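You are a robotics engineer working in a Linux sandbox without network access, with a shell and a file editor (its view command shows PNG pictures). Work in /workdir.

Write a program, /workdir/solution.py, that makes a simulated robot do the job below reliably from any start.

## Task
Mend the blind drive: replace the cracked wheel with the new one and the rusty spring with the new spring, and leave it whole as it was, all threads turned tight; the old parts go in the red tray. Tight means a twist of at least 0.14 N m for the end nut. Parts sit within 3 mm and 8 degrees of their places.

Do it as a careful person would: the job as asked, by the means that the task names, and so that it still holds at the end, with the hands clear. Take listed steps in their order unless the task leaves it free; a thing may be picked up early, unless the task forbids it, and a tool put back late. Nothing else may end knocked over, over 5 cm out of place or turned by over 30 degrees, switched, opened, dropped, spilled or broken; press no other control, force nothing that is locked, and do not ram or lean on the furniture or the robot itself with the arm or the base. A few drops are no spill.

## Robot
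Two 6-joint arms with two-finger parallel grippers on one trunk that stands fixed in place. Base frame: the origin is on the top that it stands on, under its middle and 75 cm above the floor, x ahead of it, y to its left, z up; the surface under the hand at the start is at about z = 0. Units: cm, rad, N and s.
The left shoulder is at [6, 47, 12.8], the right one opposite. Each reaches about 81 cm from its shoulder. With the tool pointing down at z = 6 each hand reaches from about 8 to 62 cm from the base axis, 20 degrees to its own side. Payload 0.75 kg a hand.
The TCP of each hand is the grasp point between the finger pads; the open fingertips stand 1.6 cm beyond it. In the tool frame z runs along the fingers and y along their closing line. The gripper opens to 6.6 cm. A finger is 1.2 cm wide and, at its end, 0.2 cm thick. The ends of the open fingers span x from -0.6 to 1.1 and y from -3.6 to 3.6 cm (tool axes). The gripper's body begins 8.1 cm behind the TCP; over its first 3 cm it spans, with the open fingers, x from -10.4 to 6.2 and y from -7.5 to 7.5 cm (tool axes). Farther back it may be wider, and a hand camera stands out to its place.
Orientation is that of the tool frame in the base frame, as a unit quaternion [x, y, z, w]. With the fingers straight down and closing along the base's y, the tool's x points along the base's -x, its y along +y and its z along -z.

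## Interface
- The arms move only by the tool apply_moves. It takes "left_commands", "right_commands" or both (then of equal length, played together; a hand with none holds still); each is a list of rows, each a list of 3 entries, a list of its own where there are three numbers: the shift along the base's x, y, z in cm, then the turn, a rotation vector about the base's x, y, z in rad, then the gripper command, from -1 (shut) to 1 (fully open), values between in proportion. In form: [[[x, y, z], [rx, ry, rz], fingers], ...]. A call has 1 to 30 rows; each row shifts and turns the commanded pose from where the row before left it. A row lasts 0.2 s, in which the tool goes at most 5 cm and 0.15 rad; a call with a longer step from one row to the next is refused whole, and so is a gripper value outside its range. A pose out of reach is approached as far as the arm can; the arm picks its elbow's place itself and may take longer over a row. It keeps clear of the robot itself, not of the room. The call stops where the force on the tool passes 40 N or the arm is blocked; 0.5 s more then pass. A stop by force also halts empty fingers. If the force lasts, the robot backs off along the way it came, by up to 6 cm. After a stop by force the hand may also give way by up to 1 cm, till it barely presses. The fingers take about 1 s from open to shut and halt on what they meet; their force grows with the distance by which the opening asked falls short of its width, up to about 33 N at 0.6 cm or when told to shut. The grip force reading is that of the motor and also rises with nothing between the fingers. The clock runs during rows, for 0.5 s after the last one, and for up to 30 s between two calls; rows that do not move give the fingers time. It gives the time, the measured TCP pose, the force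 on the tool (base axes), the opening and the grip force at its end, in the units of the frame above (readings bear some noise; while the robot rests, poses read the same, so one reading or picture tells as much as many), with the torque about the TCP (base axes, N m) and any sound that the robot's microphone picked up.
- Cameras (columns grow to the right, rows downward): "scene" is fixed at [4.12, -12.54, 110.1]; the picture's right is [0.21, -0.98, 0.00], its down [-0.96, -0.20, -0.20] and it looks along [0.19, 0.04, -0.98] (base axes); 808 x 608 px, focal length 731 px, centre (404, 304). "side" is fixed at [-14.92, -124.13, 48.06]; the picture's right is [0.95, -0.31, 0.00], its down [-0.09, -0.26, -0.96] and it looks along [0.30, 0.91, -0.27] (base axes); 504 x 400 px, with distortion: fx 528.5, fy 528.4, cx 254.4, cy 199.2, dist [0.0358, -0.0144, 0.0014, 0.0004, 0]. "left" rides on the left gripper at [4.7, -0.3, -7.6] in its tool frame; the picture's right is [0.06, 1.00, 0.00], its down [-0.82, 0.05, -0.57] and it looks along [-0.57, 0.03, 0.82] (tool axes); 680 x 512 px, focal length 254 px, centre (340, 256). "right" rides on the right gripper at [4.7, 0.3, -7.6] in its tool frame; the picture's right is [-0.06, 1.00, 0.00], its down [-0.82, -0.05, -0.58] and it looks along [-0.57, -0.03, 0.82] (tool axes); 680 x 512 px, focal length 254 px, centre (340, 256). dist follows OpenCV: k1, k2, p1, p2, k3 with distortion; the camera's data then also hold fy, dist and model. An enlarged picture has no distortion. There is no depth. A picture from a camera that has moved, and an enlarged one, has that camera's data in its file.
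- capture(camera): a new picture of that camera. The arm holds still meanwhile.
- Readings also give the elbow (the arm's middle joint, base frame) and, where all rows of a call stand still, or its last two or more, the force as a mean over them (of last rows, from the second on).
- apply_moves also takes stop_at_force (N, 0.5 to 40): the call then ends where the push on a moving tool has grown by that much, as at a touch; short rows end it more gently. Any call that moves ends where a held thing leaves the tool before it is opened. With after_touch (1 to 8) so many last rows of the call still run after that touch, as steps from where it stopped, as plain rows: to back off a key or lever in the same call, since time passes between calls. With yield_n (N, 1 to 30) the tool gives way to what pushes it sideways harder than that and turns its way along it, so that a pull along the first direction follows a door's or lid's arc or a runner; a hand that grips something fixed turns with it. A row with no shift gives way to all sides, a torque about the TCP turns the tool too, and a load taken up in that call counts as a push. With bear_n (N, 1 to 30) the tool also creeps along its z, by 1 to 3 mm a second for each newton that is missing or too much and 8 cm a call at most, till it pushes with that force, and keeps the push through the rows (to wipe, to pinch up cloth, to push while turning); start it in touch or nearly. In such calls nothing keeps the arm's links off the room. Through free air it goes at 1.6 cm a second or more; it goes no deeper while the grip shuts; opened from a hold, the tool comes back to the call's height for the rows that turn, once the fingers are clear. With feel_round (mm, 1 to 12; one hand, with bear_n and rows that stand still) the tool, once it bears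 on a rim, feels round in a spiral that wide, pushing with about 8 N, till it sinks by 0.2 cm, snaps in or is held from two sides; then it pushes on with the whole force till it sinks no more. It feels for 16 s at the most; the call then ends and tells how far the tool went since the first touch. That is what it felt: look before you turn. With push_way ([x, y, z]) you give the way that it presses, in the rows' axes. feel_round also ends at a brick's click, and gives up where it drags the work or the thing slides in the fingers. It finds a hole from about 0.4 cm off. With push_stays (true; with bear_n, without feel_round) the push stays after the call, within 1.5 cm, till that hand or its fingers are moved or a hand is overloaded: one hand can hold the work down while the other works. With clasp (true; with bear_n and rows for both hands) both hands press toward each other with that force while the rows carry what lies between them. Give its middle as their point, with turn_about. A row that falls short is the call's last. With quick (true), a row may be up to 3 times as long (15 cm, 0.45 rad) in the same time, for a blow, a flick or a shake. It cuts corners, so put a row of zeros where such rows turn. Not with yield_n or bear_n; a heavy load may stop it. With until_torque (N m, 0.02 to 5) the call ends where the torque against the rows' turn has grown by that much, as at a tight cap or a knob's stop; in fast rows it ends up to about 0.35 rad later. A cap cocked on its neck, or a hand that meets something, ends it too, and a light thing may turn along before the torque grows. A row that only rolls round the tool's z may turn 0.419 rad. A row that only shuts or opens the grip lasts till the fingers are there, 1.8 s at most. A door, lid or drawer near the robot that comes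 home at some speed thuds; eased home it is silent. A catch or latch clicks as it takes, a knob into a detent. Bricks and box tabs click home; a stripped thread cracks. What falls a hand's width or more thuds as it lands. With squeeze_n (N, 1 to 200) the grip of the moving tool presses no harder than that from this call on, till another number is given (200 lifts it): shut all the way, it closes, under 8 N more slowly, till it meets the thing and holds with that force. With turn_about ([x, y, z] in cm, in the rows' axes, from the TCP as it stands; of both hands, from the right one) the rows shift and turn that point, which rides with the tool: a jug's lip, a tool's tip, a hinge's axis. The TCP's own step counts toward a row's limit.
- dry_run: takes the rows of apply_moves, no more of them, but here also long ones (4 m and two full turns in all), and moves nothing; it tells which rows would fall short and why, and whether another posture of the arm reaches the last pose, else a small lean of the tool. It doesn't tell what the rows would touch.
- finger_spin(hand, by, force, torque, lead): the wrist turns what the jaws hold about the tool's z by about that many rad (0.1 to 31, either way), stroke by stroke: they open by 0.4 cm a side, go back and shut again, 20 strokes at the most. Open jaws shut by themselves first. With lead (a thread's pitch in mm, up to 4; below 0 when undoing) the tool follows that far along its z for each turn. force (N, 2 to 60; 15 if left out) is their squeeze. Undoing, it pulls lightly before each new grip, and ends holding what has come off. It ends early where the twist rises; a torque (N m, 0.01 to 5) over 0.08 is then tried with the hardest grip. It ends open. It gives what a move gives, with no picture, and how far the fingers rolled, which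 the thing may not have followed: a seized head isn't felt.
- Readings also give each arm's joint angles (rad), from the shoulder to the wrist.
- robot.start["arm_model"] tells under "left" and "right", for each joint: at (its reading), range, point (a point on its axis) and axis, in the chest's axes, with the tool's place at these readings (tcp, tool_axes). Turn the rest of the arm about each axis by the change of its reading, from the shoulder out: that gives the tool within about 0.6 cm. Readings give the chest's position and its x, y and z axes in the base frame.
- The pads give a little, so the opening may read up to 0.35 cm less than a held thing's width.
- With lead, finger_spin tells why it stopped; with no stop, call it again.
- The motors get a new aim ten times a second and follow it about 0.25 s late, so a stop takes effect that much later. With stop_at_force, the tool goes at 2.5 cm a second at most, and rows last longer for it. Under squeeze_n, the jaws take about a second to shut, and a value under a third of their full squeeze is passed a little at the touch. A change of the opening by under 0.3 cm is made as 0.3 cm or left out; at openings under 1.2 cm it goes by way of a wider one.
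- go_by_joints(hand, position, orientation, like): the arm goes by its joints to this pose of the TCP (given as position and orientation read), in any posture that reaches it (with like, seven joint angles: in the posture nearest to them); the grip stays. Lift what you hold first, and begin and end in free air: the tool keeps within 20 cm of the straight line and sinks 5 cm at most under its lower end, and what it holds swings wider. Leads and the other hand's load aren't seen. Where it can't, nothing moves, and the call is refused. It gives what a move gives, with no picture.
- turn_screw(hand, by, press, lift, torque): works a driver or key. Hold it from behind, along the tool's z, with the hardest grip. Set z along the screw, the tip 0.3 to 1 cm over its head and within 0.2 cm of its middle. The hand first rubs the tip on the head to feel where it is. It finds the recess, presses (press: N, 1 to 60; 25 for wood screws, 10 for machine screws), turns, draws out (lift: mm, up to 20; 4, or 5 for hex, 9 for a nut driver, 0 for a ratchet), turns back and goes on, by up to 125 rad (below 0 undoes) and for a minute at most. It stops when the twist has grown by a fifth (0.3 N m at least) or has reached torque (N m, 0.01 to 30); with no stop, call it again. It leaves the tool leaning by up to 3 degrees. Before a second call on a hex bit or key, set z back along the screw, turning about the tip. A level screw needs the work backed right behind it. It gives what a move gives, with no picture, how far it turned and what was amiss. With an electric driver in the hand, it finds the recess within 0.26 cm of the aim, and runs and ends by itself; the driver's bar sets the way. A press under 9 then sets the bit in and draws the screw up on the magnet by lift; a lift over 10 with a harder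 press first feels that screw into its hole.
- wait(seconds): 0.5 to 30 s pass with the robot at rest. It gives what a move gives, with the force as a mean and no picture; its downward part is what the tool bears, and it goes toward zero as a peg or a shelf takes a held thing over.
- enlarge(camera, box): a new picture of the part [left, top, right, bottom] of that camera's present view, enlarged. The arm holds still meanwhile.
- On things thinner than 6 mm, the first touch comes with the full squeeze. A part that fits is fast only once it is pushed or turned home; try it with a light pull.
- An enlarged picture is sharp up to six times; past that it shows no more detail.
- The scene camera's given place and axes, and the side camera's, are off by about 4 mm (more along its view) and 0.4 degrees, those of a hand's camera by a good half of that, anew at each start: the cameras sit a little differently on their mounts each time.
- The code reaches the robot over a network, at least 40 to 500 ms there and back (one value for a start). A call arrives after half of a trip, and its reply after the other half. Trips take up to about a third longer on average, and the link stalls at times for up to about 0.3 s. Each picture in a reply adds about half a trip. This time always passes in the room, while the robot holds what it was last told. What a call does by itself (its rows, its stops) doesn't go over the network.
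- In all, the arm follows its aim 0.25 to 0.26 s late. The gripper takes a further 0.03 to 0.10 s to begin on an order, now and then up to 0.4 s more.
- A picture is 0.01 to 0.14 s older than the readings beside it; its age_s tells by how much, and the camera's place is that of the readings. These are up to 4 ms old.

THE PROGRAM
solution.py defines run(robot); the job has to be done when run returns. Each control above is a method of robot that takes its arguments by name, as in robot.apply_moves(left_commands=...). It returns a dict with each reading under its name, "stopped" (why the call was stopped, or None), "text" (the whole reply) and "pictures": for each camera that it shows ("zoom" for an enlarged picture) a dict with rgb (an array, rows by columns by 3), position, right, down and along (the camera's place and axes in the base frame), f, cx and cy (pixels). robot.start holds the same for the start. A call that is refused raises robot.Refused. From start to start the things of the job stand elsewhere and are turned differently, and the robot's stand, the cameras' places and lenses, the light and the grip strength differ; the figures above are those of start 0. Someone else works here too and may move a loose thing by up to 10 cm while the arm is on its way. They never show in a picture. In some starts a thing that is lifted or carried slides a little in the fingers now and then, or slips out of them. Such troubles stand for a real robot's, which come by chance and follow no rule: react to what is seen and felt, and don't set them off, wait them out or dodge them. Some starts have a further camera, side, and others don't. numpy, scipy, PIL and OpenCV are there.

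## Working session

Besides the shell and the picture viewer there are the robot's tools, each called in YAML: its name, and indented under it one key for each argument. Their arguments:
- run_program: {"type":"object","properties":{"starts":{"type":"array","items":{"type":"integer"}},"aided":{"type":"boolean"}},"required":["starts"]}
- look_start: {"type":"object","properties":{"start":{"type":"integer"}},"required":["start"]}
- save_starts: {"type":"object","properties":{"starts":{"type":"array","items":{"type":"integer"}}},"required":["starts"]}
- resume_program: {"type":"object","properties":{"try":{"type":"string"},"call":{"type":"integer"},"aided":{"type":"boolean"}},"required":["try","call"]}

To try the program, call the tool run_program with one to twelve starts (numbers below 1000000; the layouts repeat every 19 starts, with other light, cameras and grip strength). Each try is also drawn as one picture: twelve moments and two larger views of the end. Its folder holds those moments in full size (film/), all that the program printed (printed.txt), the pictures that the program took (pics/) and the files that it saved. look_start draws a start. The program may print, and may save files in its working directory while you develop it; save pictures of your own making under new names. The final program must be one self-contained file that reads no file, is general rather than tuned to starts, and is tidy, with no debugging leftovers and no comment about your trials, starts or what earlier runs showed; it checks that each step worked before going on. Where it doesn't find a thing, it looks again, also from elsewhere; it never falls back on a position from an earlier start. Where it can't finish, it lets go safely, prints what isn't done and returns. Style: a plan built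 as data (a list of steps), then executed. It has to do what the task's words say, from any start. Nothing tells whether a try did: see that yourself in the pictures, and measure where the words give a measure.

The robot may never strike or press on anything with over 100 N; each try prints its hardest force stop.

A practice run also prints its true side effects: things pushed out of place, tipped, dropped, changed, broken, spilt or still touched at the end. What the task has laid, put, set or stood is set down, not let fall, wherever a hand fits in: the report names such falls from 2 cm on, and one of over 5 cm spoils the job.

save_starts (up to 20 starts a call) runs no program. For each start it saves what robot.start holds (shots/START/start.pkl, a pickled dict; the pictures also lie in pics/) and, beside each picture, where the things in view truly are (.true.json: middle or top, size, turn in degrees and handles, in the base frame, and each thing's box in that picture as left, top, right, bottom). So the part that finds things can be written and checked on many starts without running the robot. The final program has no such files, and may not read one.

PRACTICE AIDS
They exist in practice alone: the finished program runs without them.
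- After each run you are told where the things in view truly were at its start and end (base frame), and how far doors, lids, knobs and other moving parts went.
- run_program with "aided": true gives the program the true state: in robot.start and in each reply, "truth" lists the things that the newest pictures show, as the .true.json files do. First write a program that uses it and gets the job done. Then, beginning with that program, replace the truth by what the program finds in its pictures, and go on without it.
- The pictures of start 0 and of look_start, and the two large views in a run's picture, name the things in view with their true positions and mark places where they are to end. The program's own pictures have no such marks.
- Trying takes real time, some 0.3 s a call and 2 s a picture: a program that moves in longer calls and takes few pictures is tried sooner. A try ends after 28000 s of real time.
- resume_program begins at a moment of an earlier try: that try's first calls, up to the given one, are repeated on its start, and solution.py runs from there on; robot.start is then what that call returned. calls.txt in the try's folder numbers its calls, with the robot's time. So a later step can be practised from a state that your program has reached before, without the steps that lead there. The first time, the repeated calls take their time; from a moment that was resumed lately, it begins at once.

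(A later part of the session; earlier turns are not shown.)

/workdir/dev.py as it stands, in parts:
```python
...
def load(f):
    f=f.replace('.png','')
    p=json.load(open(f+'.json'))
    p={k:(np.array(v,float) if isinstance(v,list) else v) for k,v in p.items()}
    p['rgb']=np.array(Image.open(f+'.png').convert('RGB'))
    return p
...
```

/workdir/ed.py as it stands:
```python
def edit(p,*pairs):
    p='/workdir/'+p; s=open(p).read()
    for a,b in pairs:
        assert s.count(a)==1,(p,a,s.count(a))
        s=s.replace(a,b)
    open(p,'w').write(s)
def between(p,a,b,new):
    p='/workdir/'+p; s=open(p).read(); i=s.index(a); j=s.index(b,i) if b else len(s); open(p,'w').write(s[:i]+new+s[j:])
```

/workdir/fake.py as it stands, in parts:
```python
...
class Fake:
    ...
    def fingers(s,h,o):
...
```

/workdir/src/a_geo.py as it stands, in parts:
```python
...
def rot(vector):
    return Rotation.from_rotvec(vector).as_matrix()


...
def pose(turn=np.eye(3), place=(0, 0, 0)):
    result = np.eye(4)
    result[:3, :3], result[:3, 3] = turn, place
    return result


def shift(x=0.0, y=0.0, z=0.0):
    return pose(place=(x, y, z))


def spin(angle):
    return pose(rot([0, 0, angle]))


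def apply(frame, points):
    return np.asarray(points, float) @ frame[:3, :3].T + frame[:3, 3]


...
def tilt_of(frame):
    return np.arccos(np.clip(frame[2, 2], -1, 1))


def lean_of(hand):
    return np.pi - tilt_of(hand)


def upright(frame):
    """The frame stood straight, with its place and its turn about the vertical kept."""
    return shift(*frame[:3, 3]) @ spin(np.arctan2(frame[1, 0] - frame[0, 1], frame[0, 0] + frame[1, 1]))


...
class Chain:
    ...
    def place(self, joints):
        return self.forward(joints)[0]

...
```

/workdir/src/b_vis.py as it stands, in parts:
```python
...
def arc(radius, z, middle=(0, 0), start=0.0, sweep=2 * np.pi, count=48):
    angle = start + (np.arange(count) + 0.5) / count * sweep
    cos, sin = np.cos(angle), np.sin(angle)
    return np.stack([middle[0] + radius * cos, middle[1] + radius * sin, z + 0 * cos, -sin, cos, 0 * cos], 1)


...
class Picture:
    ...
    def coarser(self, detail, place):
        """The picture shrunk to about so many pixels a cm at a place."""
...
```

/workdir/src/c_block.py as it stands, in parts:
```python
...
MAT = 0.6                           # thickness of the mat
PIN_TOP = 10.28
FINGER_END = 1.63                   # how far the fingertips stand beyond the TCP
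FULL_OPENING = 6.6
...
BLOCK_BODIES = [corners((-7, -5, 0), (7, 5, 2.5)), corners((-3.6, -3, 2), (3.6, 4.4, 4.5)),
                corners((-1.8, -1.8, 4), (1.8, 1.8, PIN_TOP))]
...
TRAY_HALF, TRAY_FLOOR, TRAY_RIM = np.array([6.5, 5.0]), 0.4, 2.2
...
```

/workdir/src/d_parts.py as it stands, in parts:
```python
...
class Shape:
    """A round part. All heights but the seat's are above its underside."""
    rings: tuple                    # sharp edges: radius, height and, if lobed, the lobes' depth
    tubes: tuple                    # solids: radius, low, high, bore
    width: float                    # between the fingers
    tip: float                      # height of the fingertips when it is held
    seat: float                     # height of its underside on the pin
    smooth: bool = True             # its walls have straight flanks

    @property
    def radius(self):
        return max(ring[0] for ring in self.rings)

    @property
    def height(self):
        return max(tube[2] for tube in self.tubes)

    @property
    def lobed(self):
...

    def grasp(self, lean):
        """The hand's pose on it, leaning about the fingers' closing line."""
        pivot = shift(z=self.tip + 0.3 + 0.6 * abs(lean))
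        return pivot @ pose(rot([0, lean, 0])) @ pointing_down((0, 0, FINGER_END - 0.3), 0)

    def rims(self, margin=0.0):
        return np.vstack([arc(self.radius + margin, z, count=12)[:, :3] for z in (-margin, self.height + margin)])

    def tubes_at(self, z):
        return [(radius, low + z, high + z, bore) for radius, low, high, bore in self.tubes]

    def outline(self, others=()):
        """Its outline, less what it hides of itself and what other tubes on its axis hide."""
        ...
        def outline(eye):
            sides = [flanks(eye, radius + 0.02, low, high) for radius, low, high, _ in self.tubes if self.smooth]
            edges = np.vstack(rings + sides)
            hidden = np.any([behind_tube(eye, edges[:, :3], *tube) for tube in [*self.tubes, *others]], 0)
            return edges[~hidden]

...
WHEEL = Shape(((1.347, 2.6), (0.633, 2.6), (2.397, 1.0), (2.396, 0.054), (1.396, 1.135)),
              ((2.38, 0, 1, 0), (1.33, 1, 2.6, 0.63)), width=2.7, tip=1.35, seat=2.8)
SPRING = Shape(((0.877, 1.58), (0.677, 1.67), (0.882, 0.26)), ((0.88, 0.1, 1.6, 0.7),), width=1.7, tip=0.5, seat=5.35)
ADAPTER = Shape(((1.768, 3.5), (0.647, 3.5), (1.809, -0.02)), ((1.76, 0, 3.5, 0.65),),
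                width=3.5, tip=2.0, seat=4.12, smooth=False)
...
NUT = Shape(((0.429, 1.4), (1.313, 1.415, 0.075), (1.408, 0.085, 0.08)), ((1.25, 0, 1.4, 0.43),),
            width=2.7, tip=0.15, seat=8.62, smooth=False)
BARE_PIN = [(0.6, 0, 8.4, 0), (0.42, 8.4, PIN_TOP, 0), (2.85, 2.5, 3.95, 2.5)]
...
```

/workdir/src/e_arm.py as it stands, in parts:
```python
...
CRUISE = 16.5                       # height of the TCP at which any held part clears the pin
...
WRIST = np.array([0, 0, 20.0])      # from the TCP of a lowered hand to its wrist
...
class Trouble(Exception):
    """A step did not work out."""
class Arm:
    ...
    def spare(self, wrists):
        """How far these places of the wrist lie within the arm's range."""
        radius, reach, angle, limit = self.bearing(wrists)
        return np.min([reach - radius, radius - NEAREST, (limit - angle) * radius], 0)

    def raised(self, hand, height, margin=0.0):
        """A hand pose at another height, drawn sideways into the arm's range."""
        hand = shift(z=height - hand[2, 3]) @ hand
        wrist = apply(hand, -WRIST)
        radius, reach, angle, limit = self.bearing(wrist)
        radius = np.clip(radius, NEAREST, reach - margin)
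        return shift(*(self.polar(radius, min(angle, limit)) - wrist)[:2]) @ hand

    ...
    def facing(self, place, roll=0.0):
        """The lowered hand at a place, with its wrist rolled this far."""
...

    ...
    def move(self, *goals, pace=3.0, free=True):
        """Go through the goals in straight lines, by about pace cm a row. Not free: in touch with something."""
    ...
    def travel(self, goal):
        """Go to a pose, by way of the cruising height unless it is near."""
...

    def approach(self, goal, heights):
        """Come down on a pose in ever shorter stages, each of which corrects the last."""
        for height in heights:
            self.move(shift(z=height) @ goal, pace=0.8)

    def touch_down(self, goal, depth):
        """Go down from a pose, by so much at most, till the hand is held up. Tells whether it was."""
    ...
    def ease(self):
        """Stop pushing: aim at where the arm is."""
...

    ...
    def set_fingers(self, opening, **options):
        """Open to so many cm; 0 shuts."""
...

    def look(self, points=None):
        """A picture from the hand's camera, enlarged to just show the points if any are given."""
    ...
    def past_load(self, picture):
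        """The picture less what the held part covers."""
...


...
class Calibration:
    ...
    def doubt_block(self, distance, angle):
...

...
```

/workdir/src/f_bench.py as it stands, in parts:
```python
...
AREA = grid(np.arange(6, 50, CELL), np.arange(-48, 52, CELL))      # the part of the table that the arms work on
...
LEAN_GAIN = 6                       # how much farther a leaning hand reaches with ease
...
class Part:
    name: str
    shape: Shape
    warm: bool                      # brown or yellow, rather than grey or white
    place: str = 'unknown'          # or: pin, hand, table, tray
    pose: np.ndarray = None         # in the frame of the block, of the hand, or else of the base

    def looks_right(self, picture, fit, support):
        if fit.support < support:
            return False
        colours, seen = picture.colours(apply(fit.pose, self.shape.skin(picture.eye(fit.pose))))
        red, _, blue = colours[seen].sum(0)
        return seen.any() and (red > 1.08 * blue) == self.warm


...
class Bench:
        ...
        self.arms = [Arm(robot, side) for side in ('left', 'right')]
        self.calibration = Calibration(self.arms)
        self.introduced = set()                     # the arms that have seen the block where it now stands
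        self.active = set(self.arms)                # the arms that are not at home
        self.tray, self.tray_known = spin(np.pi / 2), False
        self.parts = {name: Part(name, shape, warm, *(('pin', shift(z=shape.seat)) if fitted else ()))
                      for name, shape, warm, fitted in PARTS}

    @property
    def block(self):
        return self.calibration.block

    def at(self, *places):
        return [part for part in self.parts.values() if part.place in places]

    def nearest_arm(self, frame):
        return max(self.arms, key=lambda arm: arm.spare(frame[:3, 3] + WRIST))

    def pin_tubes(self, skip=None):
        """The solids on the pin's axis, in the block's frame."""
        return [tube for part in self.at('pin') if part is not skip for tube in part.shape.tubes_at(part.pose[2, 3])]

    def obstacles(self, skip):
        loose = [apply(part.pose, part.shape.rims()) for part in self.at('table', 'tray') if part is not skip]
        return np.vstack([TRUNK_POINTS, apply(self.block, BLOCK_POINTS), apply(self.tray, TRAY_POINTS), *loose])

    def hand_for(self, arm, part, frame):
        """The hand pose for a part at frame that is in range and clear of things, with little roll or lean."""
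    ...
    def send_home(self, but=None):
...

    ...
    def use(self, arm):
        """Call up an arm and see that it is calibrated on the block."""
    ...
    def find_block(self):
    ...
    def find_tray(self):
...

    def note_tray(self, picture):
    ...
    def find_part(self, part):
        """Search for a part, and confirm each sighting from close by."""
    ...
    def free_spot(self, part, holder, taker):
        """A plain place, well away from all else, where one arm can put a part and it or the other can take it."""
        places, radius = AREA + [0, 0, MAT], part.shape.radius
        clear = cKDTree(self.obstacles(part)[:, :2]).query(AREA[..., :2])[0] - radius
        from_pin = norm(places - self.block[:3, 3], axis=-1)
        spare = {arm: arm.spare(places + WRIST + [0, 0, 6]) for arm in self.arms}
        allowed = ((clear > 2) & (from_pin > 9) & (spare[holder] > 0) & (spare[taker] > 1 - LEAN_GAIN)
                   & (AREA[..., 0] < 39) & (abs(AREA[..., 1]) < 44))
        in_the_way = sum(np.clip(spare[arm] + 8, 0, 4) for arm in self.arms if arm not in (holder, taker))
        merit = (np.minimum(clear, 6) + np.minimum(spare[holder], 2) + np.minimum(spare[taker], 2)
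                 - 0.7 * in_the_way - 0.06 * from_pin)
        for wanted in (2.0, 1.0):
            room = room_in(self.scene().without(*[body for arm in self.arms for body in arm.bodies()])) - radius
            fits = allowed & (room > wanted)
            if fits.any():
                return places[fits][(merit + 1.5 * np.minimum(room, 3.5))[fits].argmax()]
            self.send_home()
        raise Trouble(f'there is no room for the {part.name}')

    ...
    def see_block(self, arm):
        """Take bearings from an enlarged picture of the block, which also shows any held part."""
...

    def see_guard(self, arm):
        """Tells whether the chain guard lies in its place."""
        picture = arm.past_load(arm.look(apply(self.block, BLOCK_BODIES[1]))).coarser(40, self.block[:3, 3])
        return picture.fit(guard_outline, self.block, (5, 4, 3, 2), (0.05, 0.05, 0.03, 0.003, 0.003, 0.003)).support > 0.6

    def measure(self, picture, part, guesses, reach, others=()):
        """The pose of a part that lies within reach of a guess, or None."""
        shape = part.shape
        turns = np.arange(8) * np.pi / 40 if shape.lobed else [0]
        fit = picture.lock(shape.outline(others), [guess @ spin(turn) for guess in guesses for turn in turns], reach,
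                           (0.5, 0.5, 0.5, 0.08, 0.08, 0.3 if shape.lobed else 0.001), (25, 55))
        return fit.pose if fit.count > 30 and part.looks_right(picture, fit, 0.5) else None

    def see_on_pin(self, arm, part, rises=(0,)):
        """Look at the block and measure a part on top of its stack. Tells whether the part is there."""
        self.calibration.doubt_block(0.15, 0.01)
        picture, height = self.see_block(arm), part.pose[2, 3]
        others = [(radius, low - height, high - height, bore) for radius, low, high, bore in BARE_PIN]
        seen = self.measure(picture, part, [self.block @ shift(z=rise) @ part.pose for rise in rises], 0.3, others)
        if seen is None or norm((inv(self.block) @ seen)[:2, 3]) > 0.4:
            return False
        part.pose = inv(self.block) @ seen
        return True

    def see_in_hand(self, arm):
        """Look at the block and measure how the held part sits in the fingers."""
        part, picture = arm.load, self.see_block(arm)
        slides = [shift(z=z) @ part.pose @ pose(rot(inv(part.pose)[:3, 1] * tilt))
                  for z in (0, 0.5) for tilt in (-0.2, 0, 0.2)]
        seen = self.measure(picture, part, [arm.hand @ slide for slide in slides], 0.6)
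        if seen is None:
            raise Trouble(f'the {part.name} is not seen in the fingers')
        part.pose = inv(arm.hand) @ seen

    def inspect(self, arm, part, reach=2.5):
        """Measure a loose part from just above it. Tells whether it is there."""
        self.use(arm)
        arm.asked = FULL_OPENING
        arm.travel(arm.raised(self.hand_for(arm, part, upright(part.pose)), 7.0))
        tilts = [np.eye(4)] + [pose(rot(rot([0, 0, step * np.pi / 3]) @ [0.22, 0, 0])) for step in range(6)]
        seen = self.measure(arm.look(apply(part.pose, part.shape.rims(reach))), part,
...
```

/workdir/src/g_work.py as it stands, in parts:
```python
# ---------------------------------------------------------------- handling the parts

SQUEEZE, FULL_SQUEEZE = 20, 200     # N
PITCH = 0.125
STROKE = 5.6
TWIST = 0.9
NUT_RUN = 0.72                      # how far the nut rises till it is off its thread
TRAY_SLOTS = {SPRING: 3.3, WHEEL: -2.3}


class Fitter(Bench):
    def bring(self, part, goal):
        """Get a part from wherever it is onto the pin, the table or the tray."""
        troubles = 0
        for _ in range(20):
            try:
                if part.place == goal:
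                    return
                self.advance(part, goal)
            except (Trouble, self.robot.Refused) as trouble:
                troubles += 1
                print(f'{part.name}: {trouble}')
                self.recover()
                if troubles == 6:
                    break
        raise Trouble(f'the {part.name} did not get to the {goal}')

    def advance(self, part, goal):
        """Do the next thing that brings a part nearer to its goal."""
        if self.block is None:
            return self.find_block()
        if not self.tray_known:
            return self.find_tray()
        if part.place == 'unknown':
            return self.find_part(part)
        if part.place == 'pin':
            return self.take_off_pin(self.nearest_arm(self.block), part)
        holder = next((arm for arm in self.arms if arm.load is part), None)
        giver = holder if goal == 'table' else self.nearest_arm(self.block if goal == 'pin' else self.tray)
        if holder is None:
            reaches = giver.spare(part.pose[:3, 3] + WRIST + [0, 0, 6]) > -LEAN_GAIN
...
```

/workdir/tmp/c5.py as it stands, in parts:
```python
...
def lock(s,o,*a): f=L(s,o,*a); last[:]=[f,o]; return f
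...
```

View /workdir/tmp/a.png

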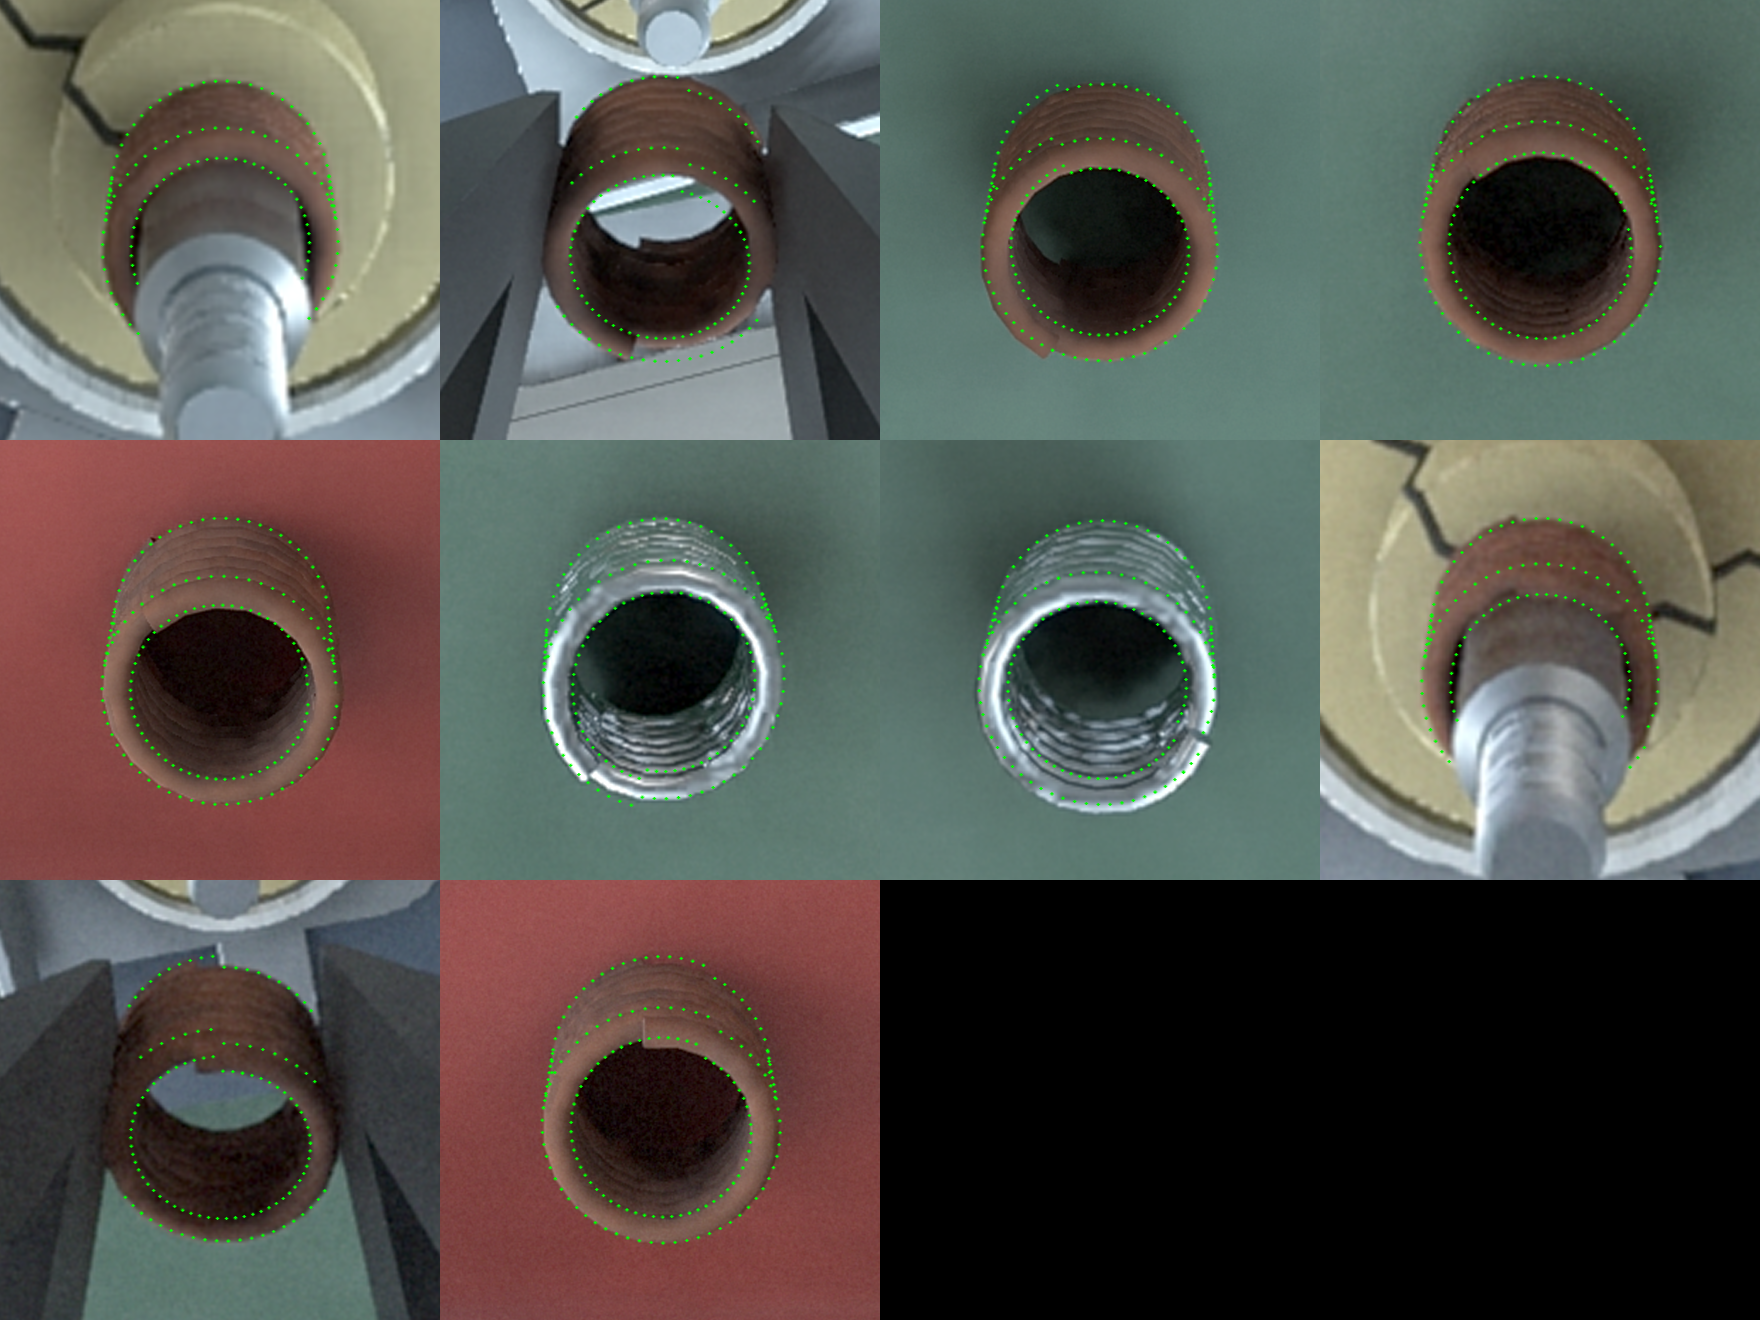

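```bash
cd /workdir && cp -r src old/src_013 && python3 - <<'E'
from ed import *
edit('src/d_parts.py',
("""    smooth: bool = True             # its walls have straight flanks
""","""    smooth: bool = True             # its walls have straight flanks
    coiled: bool = False            # its many like edges hide its tilt, so it is taken to stand straight
    run: float = 0.0                # how far it rises from its seat till it is off its thread
"""),
("""    def grasp(self, lean):""",'''    @property
    def landing(self):
        """Height at which it comes to rest when it is slid down the pin."""
        return self.seat + self.run

    def grasp(self, lean):'''),
("""SPRING = Shape(((0.877, 1.58), (0.677, 1.67), (0.882, 0.26)), ((0.88, 0.1, 1.6, 0.7),), width=1.7, tip=0.5, seat=5.35)""",
"""SPRING = Shape(((0.877, 1.58), (0.677, 1.67), (0.882, 0.26)), ((0.88, 0.1, 1.6, 0.7),),
               width=1.7, tip=0.5, seat=5.35, coiled=True)"""),
("seat=8.62, smooth=False)","seat=8.62, smooth=False, run=0.76)"))
edit('src/e_arm.py',
('''        for height in heights:
            self.move(shift(z=height) @ goal, pace=0.8)
''','''        stages = [shift(z=height) @ goal for height in heights]
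        for stage in stages:
            self.move(stage, pace=0.8)
        for _ in range(3):
            if norm((stages[-1] - self.hand)[:3, 3] * [1, 1, 0.6]) > 0.11:
                self.move(stages[-1])
'''))
edit('src/f_bench.py',
("""    place: str = 'unknown'          # or: pin, hand, table, tray
    pose: np.ndarray = None         # in the frame of the block, of the hand, or else of the base
""",'''    place: str = 'unknown'          # or: pin, likely pin, hand, table, tray
    pose: np.ndarray = None         # in the frame of the block, of the hand, or else of the base
    tries: int = 0                  # how often it was offered to the pin since it was last gripped
    tight: bool = False

    def reached(self, goal):
        return {'table': self.place in ('table', 'tray'), 'tray': self.place == 'tray', 'tight': self.tight,
                'pin': self.place == 'pin' and self.pose[2, 3] < self.shape.landing + 0.35}[goal]
'''),
('''    def pin_tubes(self, skip=None):
        """The solids on the pin's axis, in the block's frame."""
        return [tube for part in self.at('pin') if part is not skip for tube in part.shape.tubes_at(part.pose[2, 3])]
''','''    def pin_tubes(self):
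        """The solids on the pin's axis, in the block's frame."""
        return [tube for part in self.at('pin', 'likely pin') for tube in part.shape.tubes_at(part.pose[2, 3])]
'''),
("""        allowed = ((clear > 2) & (from_pin > 9) & (spare[holder] > 0) & (spare[taker] > 1 - LEAN_GAIN)
                   & (AREA[..., 0] < 39) & (abs(AREA[..., 1]) < 44))
""","""        allowed = ((clear > 2) & (from_pin > 9) & (spare[holder] > 0) & (spare[taker] > 1 - LEAN_GAIN)
                   & (AREA[..., 0] < 39) & (abs(AREA[..., 1]) < 44) & ~self.in_tray(places))
"""),
('''    def obstacles(self, skip):''','''    def in_tray(self, places):
        return (abs(apply(inv(self.tray), places)[..., :2]) < TRAY_HALF).all(-1)

    def obstacles(self, skip):'''))
between('src/f_bench.py','    def see_guard(',None,'''    def see_guard(self, arm):
        """Tells whether the chain guard lies in its place."""
        picture = arm.past_load(arm.look(apply(self.block, BLOCK_BODIES[1]))).coarser(40, self.block[:3, 3])
        fit = picture.fit(guard_outline, self.block, (5, 4, 3, 2), (0.05, 0.05, 0.03, 0.003, 0.003, 0.003))
        return fit.support > 0.6

    @staticmethod
    def measure(picture, part, frames, tilts, reach, others=()):
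        """The pose of a part that lies within reach of one of the frames, maybe tilted by one of the tilts; or None."""
        shape = part.shape
        tilts, lean = ([], 0.01) if shape.coiled else (tilts, 0.08)
        turns, turn = (np.arange(8) * np.pi / 40, 0.3) if shape.lobed else ([0], 0.001)
        guesses = [frame @ pose(rot(tilt)) @ spin(angle)
                   for frame, tilt, angle in product(frames, [np.zeros(3), *tilts], turns)]
        fit = picture.lock(shape.outline(others), guesses, reach, (0.5, 0.5, 0.5, lean, lean, turn), (25, 55))
        return fit.pose if fit.count > 30 and part.looks_right(picture, fit, 0.48) else None

    def see_on_pin(self, arm, part, rises=(0,)):
        """Look at the block and measure a part on top of its stack. Tells whether the part is there."""
        self.calibration.doubt_block(0.15, 0.01)
        picture, height = self.see_block(arm), part.pose[2, 3]
        others = [(radius, low - height, high - height, bore) for radius, low, high, bore in BARE_PIN]
        frames = [self.block @ shift(z=rise) @ upright(part.pose) for rise in rises]
        seen = self.measure(picture, part, frames, [], 0.3, others)
        if seen is None or norm((inv(self.block) @ seen)[:2, 3]) > 0.4:
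            part.place = 'likely pin'
            return False
        part.place, part.pose = 'pin', inv(self.block) @ seen
        return True

    def see_in_hand(self, arm):
        """Look at the block and measure how the held part sits in the fingers."""
        part, picture = arm.load, self.see_block(arm)
        closing_line = inv(part.pose)[:3, 1]
        seen = self.measure(picture, part, [arm.hand @ shift(z=slide) @ part.pose for slide in (0, 0.5)],
                            [-0.2 * closing_line, 0.2 * closing_line], 0.6)
        if seen is None:
            raise Trouble('it is not seen in the fingers')
        part.pose = inv(arm.hand) @ seen

    def inspect(self, arm, part, reach=2.5):
        """Measure a loose part from just above it. Tells whether it is there."""
        self.use(arm)
        arm.asked = FULL_OPENING
        arm.travel(arm.raised(self.hand_for(arm, part, upright(part.pose)), 7.0))
        seen = self.measure(arm.look(apply(part.pose, part.shape.rims(reach))), part, [upright(part.pose)],
                            arc(0.22, 0, count=6)[:, :3], reach)
        if seen is None:
            part.place = 'unknown'
            return False
        part.place = 'tray' if self.in_tray(seen[:3, 3]) else 'table'
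        part.pose = seen if tilt_of(seen) > 0.09 else upright(seen)
        return True
''')
open('src/g_work.py','w').write('''# ---------------------------------------------------------------- handling the parts

SQUEEZE, FULL_SQUEEZE = 20, 200     # N
PITCH = 0.125
STROKE = 5.6
LEAD = PITCH * STROKE / (2 * np.pi)
FIRM_TWIST, LEAST_TWIST = 0.36, 0.29        # N m as read, with the wrist's own friction
TRAY_SLOTS = {SPRING: 3.3, WHEEL: -2.3}
SIDE_STEPS = [np.zeros(2), *arc(0.09, 0, sweep=4 * np.pi, count=5)[:, :2]]


class Fitter(Bench):
    def carry_out(self, part, goal):
        """Get a part from wherever it is to a goal, taking stock and going on after each trouble."""
        troubles, shaken = 0, False
        for _ in range(40):
            try:
                if shaken:
                    self.recover()
                    shaken = False
                if part.reached(goal):
                    return
                if troubles == 8:
                    break
                self.advance(part, goal)
            except (Trouble, self.robot.Refused) as trouble:
                print(f'{part.name}: {trouble}')
                troubles, shaken = min(troubles + 1, 8), True
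        raise Trouble(f'gave up on the {part.name}')

    def advance(self, part, goal):
        """Do the next thing that brings a part nearer to its goal."""
        if self.block is None:
            return self.find_block()
        if not self.tray_known:
            return self.find_tray()
        if part.place == 'unknown':
            return self.find_part(part)
        at_pin = self.nearest_arm(self.block)
        if part.place == 'likely pin':
            return self.check_pin(at_pin, part)
        if part.place == 'pin':
            return self.fasten(at_pin, part) if goal == 'tight' else self.take_off_pin(at_pin, part)
        holder = next((arm for arm in self.arms if arm.load is part), None)
        last = {'table': holder, 'tray': self.nearest_arm(self.tray)}.get(goal, at_pin)
        if holder is None:
            reaches = last.spare(part.pose[:3, 3] + WRIST + [0, 0, 6]) > -LEAN_GAIN
            return self.pick_up(last if reaches else self.nearest_arm(part.pose), part)
        self.use(holder)
        if holder is last and goal == 'tray':
            return self.put_in_tray(holder)
        if holder is last and goal != 'table' and part.tries < 2 and lean_of(part.pose) < 0.25:
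            return self.put_on_pin(holder)
        return self.set_down(holder, shift(*self.free_spot(part, holder, last)))

    def recover(self):
        """Take stock of what the hands hold, and raise them."""
        for arm in self.active:
            if arm.load:
                arm.set_fingers(0)
            if arm.load and not self.holds(arm, arm.load):
                over_pin = self.block is not None and norm((arm.hand - self.block)[:2, 3]) < 2
                self.release(arm, 'likely pin' if over_pin else 'unknown', shift(z=arm.load.shape.landing))
            elif not arm.load:
                arm.set_fingers(np.clip(arm.opening + 1.2, 3, FULL_OPENING))
            if arm.hand[2, 3] < CRUISE - 0.5:
                arm.move(arm.raised(arm.hand, CRUISE), pace=1, free=False)

    def stand_back(self):
        """Set down anything still held, and take both hands home."""
        for part in self.at('hand'):
            self.carry_out(part, 'table')
        self.recover()
        self.send_home()

    # ------------------------------------------------------------ gripping and letting go

    @staticmethod
    def holds(arm, part):
        return abs(arm.opening - part.shape.width) < 0.35

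    def check_hold(self, arm):
        if not self.holds(arm, arm.load):
            raise Trouble('it is not in the fingers')

    def grip(self, arm, part, hand, heights, squeeze=SQUEEZE):
        """Come down round a part and shut the fingers on it."""
        arm.asked = part.shape.width + 1.4
        arm.approach(hand, heights)
        arm.set_fingers(0, squeeze_n=squeeze)
        if not self.holds(arm, part):
            raise Trouble('the fingers missed it')

    @staticmethod
    def take_up(arm, part, where):
        """Count a gripped part as held; the fingers have centred it."""
        part.place, part.pose, part.tries, arm.load = 'hand', inv(arm.hand) @ where, 0, part
        part.pose[1, 3] = 0

    @staticmethod
    def release(arm, place, where):
        part, arm.load = arm.load, None
        part.place, part.pose = place, where
        arm.set_fingers(part.shape.width + 1.3)

    # ------------------------------------------------------------ table and tray

    def pick_up(self, arm, part):
        if not self.inspect(arm, part):
            raise Trouble('it is not where it was')
        above = part.shape.height - part.shape.tip + 0.7
        self.grip(arm, part, self.hand_for(arm, part, part.pose), (above, 0.9, 0.3, 0))
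        self.take_up(arm, part, part.pose)
        arm.move(shift(z=4) @ arm.hand, pace=1.5)
        self.check_hold(arm)

    def set_down(self, arm, frame):
        part = arm.load
        hand = self.hand_for(arm, part, frame)
        arm.travel(shift(z=4.5) @ hand)
        arm.move(shift(z=1) @ hand, pace=0.8)
        self.check_hold(arm)
        if not arm.touch_down(shift(z=0.1) @ hand, MAT + 0.6):
            raise Trouble('it met no ground')
        self.release(arm, 'table', arm.hand @ part.pose)
        arm.move(shift(z=part.shape.height - part.shape.tip + 1) @ arm.hand, pace=1)
        if not self.inspect(arm, part, 1.0):
            raise Trouble('it is not where it was set down')

    def put_in_tray(self, arm):
        arm.travel(arm.raised(arm.facing(self.tray[:3, 3]) @ shift(x=-2), CRUISE + 4.5))
        self.check_hold(arm)
        if not self.note_tray(arm.past_load(arm.look())):
            raise Trouble('the tray is not where it was')
        self.set_down(arm, self.tray @ shift(TRAY_SLOTS[arm.load.shape], 0, TRAY_FLOOR))

    # ------------------------------------------------------------ the pin

    def over_pin(self, arm, height, roll=0.0):
        return arm.facing(self.block[:3, 3] + [0, 0, height], roll)

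    def look_down_pin(self, arm, part, roll, rises=(0,)):
        """Stand over the pin with open fingers and measure the part on top of the stack, if it is there."""
        self.use(arm)
        arm.asked = FULL_OPENING
        arm.travel(self.over_pin(arm, PIN_TOP + FINGER_END + 1.6, roll))
        return self.see_on_pin(arm, part, rises)

    def check_pin(self, arm, part):
        """Look, if need be from two sides, whether a part is on the pin."""
        roll = arm.joints[5]
        if not (self.look_down_pin(arm, part, roll)
                or self.look_down_pin(arm, part, roll - np.copysign(1.6, roll), (-0.7, -0.35, 0, 0.4, 0.8, 1.2))):
            part.place = 'unknown'
            raise Trouble('it is not on the pin')

    def on_block(self, arm):
        """The held part's pose in the block's frame."""
        return inv(self.block) @ arm.hand @ arm.load.pose

    def on_axis(self, arm, height, aside=(0, 0)):
        """The hand pose that has the held part on the pin's axis at a height, turned as it is now."""
        return self.block @ pose(upright(self.on_block(arm))[:3, :3], (*aside, height)) @ inv(arm.load.pose)

    def slide_to(self, arm, height, stage, aside=(0, 0)):
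        """Slide the held part along the pin in stages of about so many cm. Tells whether nothing held it up."""
        start = self.on_block(arm)[2, 3]
        for level in np.linspace(start, height, int(abs(height - start) / stage) + 2)[1:]:
            arm.move(self.on_axis(arm, level, aside), pace=max(0.4 * stage, 0.4), free=False)
            self.check_hold(arm)
            if self.on_block(arm)[2, 3] > level + 0.35:
                return False
        return True

    def lower_to_seat(self, arm):
        """Slide the held part down till it rests on its seat, and let go. Where it catches, try a little aside."""
        landing = arm.load.shape.landing
        for number, aside in enumerate(SIDE_STEPS):
            if number:
                arm.move(self.on_axis(arm, self.on_block(arm)[2, 3] + 0.4, aside), pace=0.4, free=False)
            if self.slide_to(arm, landing + 0.3, 0.75, aside) and self.slide_to(arm, landing - 0.9, 0.35, aside):
                raise Trouble('it met no seat')
            if self.on_block(arm)[2, 3] < landing + 0.4:
                arm.ease()
                self.release(arm, 'likely pin', self.on_block(arm))
                return arm.move(arm.raised(arm.hand, MAT + PIN_TOP + FINGER_END + 1), pace=1.5)
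        raise Trouble('it caught on the pin')

    def leave_guard(self, arm):
        """Raise the held wheel out of the chain guard. If that clings, twist it off just above its place."""
        arm.move(self.on_axis(arm, WHEEL.seat + 1.6), pace=0.04, free=False)
        for _ in range(4):
            self.slide_to(arm, WHEEL.seat + 4.5, 2)
            if self.see_guard(arm):
                return
            self.slide_to(arm, WHEEL.seat + 1.5, 2)
            for twist in (1, -1.8, 0.8):
                arm.roll(twist)
        self.lower_to_seat(arm)
        raise Trouble('the chain guard comes up with it')

    def take_off_pin(self, arm, part):
        if part.shape is NUT:
            self.unscrew(arm, part)
        else:
            if not self.look_down_pin(arm, part, 0):
                raise Trouble('it is not seen on the pin')
            height = max(part.shape.seat, part.pose[2, 3] - 0.15)
            self.grip(arm, part, self.over_pin(arm, height + part.shape.hold), (2.2, 1, 0.3, 0))
            self.take_up(arm, part, self.block @ shift(z=height))
        if part.shape is WHEEL:
            self.leave_guard(arm)
        self.slide_to(arm, CRUISE - MAT - part.shape.hold, 2)
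        self.calibration.doubt_block(0.15, 0.01)
        self.see_in_hand(arm)

    def put_on_pin(self, arm):
        part = arm.load
        part.tries += 1
        arm.travel(self.hand_for(arm, part, self.block @ shift(z=CRUISE - MAT - part.shape.hold)))
        self.check_hold(arm)
        self.see_in_hand(arm)
        for height in (1.3, 0.7):
            arm.move(self.on_axis(arm, PIN_TOP + height), pace=0.8)
        self.see_in_hand(arm)
        arm.approach(self.on_axis(arm, PIN_TOP), (0.5, 0.3, 0.2))
        self.lower_to_seat(arm)

    # ------------------------------------------------------------ the nut

    def grip_nut(self, arm, nut, roll, first):
        """Centre the hand on the pin with the wrist rolled this far, and shut it on the nut."""
        if first:
            seen = self.look_down_pin(arm, nut, roll, NUT.seat - nut.pose[2, 3] + NUT.run * np.array([0, 0.5, 1]))
        else:
            arm.set_fingers(NUT.width + 1.4)
            arm.roll(roll - arm.joints[5])
            seen = self.see_on_pin(arm, nut)
        if not seen:
            raise Trouble('it is not seen on the pin')
        hand = self.over_pin(arm, nut.pose[2, 3] + NUT.hold + 0.05, roll)
        self.grip(arm, nut, hand, (1.6, 0.7, 0.2, 0) if first else (0,), FULL_SQUEEZE)

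    def unscrew(self, arm, nut):
        """Turn the nut stroke by stroke till it follows a light pull."""
        for stroke in range(12):
            self.grip_nut(arm, nut, -STROKE / 2, stroke == 0)
            arm.move(shift(z=0.06) @ arm.hand, free=False)
            if stroke == 0:
                arm.roll(0.6, turn_a_row=0.06)
            arm.roll(STROKE / 2 - arm.joints[5], LEAD)
            nut.pose = shift(z=LEAD) @ nut.pose
            if nut.pose[2, 3] > NUT.landing - 0.24:
                low = arm.hand
                arm.move(shift(z=0.3) @ low, free=False)
                rise = arm.hand[2, 3] - low[2, 3]
                if rise > 0.14:
                    return self.take_up(arm, nut, shift(z=rise) @ self.block @ nut.pose)
                arm.move(shift(z=-0.03) @ low, free=False)
        raise Trouble('it does not come off its thread')

    def fasten(self, arm, nut):
        """Run the nut down stroke by stroke till its twist rises at its seat, and tighten it."""
        for stroke in range(14):
            self.grip_nut(arm, nut, STROKE / 2, stroke == 0)
            arm.move(shift(z=-0.08) @ arm.hand, free=False)
            pace = 0.08 if nut.pose[2, 3] < NUT.seat + 0.2 else 0.25
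            stopped = arm.roll(-STROKE / 2 - arm.joints[5], -LEAD, pace, until_torque=0.08)
            nut.pose = shift(z=LEAD * (arm.joints[5] / STROKE - 0.5)) @ nut.pose
            if stopped and nut.pose[2, 3] < NUT.seat + 0.25 and self.tighten(arm, nut):
                nut.tight = True
                return self.recover()
        raise Trouble('it does not run down its thread')

    def tighten(self, arm, nut):
        """Turn the nut on in small steps till it bears a firm twist. Tells whether it is tight."""
        self.grip_nut(arm, nut, 0.5, False)
        twists = []
        while len(twists) < 40 and max(twists, default=0) < FIRM_TWIST:
            arm.roll(-0.022)
            twists.append(-arm.twist)
        arm.ease()
        return max(twists) > LEAST_TWIST
''')
open('src/h_plan.py','w').write('''# ---------------------------------------------------------------- the job

PLAN = [
    ('end nut', 'table', 'undo the end nut and lay it aside'),
    ('brass collar', 'table', 'lay the brass collar aside'),
    ('tube adapter', 'table', 'lay the tube adapter aside'),
    ('rusty spring', 'tray', 'put the rusty spring in the tray'),
    ('cracked wheel', 'tray', 'put the cracked wheel in the tray'),
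    ('new wheel', 'pin', 'fit the new wheel'),
    ('new spring', 'pin', 'fit the new spring'),
    ('tube adapter', 'pin', 'put the tube adapter back'),
    ('brass collar', 'pin', 'put the brass collar back'),
    ('end nut', 'pin', 'put the end nut back'),
    ('end nut', 'tight', 'turn the end nut tight'),
]


def run(robot):
    fitter = Fitter(robot)
    for number, (name, goal, _) in enumerate(PLAN):
        try:
            fitter.carry_out(fitter.parts[name], goal)
        except Trouble as trouble:
            print(f"{trouble}. Not done: {'; '.join(words for _, _, words in PLAN[number:])}.")
            break
    else:
        print('The blind drive is mended.')
    try:
        fitter.stand_back()
    except (Trouble, robot.Refused) as trouble:
        print(f'The hands are not clear: {trouble}.')
''')
E
sed -i 's/NUT_RUN/NUT.run/g' fake.py
python3 build.py src/[a-y]_*.py devkit.py && (for s in 19 22 4 1; do python3 fake.py $( [ $s -ge 19 ] && echo $((s-19)) || echo $s) > tmp/f$s.txt 2>&1 & done; wait; tail -n 6 tmp/f19.txt tmp/f22.txt tmp/f4.txt tmp/f1.txt; grep -h '!!\|: ' tmp/f19.txt tmp/f22.txt tmp/f4.txt tmp/f1.txt | head -20); nproc
```

```text
==> tmp/f19.txt <==
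[405 641s] end nut likely pin -> pin
[407 642s] end nut pin -> tight
   STOP 461 torque
The blind drive is mended.
calls 485 pictures 74 sim 792 s real 62 s nut turned -0.48
cracked wheel [2.27 0.18 0.4 ]; new wheel [0.  0.  2.8]; rusty spring [-3.27  0.06  0.4 ]; new spring [0.   0.   5.35]; tube adapter [0.   0.   4.12]; brass collar [0.   0.   7.64]; end nut [0.   0.   8.61]

==> tmp/f22.txt <==
[385 610s] end nut likely pin -> pin
[387 611s] end nut pin -> tight
   STOP 446 torque
The blind drive is mended.
calls 473 pictures 71 sim 770 s real 62 s nut turned -0.50
cracked wheel [2.36 0.06 0.4 ]; new wheel [-0.   0.   2.8]; rusty spring [-3.2   0.07  0.4 ]; new spring [-0.    0.    5.35]; tube adapter [-0.    0.    4.12]; brass collar [-0.    0.    7.64]; end nut [-0.    0.    8.61]

==> tmp/f4.txt <==
[385 609s] end nut likely pin -> pin
[387 610s] end nut pin -> tight
   STOP 440 torque
The blind drive is mended.
calls 463 pictures 71 sim 757 s real 61 s nut turned -0.44
cracked wheel [ 2.19 -0.14  0.4 ]; new wheel [ 0.  -0.   2.8]; rusty spring [-3.35 -0.22  0.4 ]; new spring [ 0.   -0.    5.35]; tube adapter [ 0.   -0.    4.12]; brass collar [ 0.   -0.    7.64]; end nut [ 0.   -0.    8.61]

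==> tmp/f1.txt <==
[387 609s] end nut likely pin -> pin
[389 610s] end nut pin -> tight
   STOP 443 torque
The blind drive is mended.
calls 469 pictures 71 sim 762 s real 59 s nut turned -0.46
cracked wheel [ 2.37 -0.06  0.4 ]; new wheel [0.  0.  2.8]; rusty spring [-3.38  0.02  0.4 ]; new spring [0.   0.   5.35]; tube adapter [0.   0.   4.12]; brass collar [0.   0.   7.64]; end nut [0.   0.   8.61]
!! off-centre grip new wheel [-0.51  0.06  3.12]
!! off-centre grip new wheel [ 0.28 -0.1   3.09]
2
```

```bash
cd /workdir && (python3 fake.py 4 'slip:brass collar:9.5' 'slip:end nut:10.3' 'move:new spring:190:5:-6' 'slide:tube adapter' > tmp/f4.txt 2>&1 & python3 fake.py 2 'slip:new wheel:12:off' 'slide:new spring' 'move:tray:150:-4:5' 'move:block:250:4:-5' > tmp/f1.txt 2>&1; wait; grep -v '^\[' tmp/f4.txt tmp/f1.txt)
```

```text
tmp/f4.txt:** slip end nut [25.7  -6.5   9.98]
tmp/f4.txt:   STOP 67 a held thing left the tool
tmp/f4.txt:end nut: the right arm was stopped: a held thing left the tool
tmp/f4.txt:!! fall brass collar 1.5
tmp/f4.txt:** slip brass collar [25.7  -6.5   8.24]
tmp/f4.txt:   STOP 107 a held thing left the tool
tmp/f4.txt:brass collar: the right arm was stopped: a held thing left the tool
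tmp/f4.txt:** slide tube adapter
tmp/f4.txt:** moved ['move', 'new spring', '190', '5', '-6']
tmp/f4.txt:!! off-centre grip new wheel [ 0.35 -0.04  3.12]
tmp/f4.txt:   STOP 473 torque
tmp/f4.txt:The blind drive is mended.
tmp/f4.txt:calls 498 pictures 74 sim 816 s real 31 s nut turned -0.46
tmp/f4.txt:cracked wheel [ 2.19 -0.12  0.4 ]; new wheel [ 0.  -0.   2.8]; rusty spring [-3.35 -0.1   0.4 ]; new spring [ 0.   -0.    5.35]; tube adapter [ 0.   -0.    4.12]; brass collar [ 0.   -0.    7.64]; end nut [ 0.   -0.    8.61]
tmp/f1.txt:** moved ['move', 'tray', '150', '-4', '5']
tmp/f1.txt:!! fall new wheel 12.8
tmp/f1.txt:** slip new wheel [27.04 37.06  0.6 ]
tmp/f1.txt:   STOP 241 a held thing left the tool
tmp/f1.txt:new wheel: the left arm was stopped: a held thing left the tool
tmp/f1.txt:** moved ['move', 'block', '250', '4', '-5']
tmp/f1.txt:new wheel: the block is not where it was
tmp/f1.txt:** slide new spring
tmp/f1.txt:new spring: it is not seen in the fingers
tmp/f1.txt:new spring: it is not seen in the fingers
tmp/f1.txt:   STOP 490 torque
tmp/f1.txt:The blind drive is mended.
tmp/f1.txt:calls 512 pictures 83 sim 817 s real 38 s nut turned -0.44
tmp/f1.txt:cracked wheel [2.33 0.18 0.4 ]; new wheel [-0.   0.   2.8]; rusty spring [-3.32  0.15  0.4 ]; new spring [-0.    0.    5.35]; tube adapter [-0.    0.    4.12]; brass collar [-0.    0.    7.64]; end nut [-0.    0.    8.61]
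```

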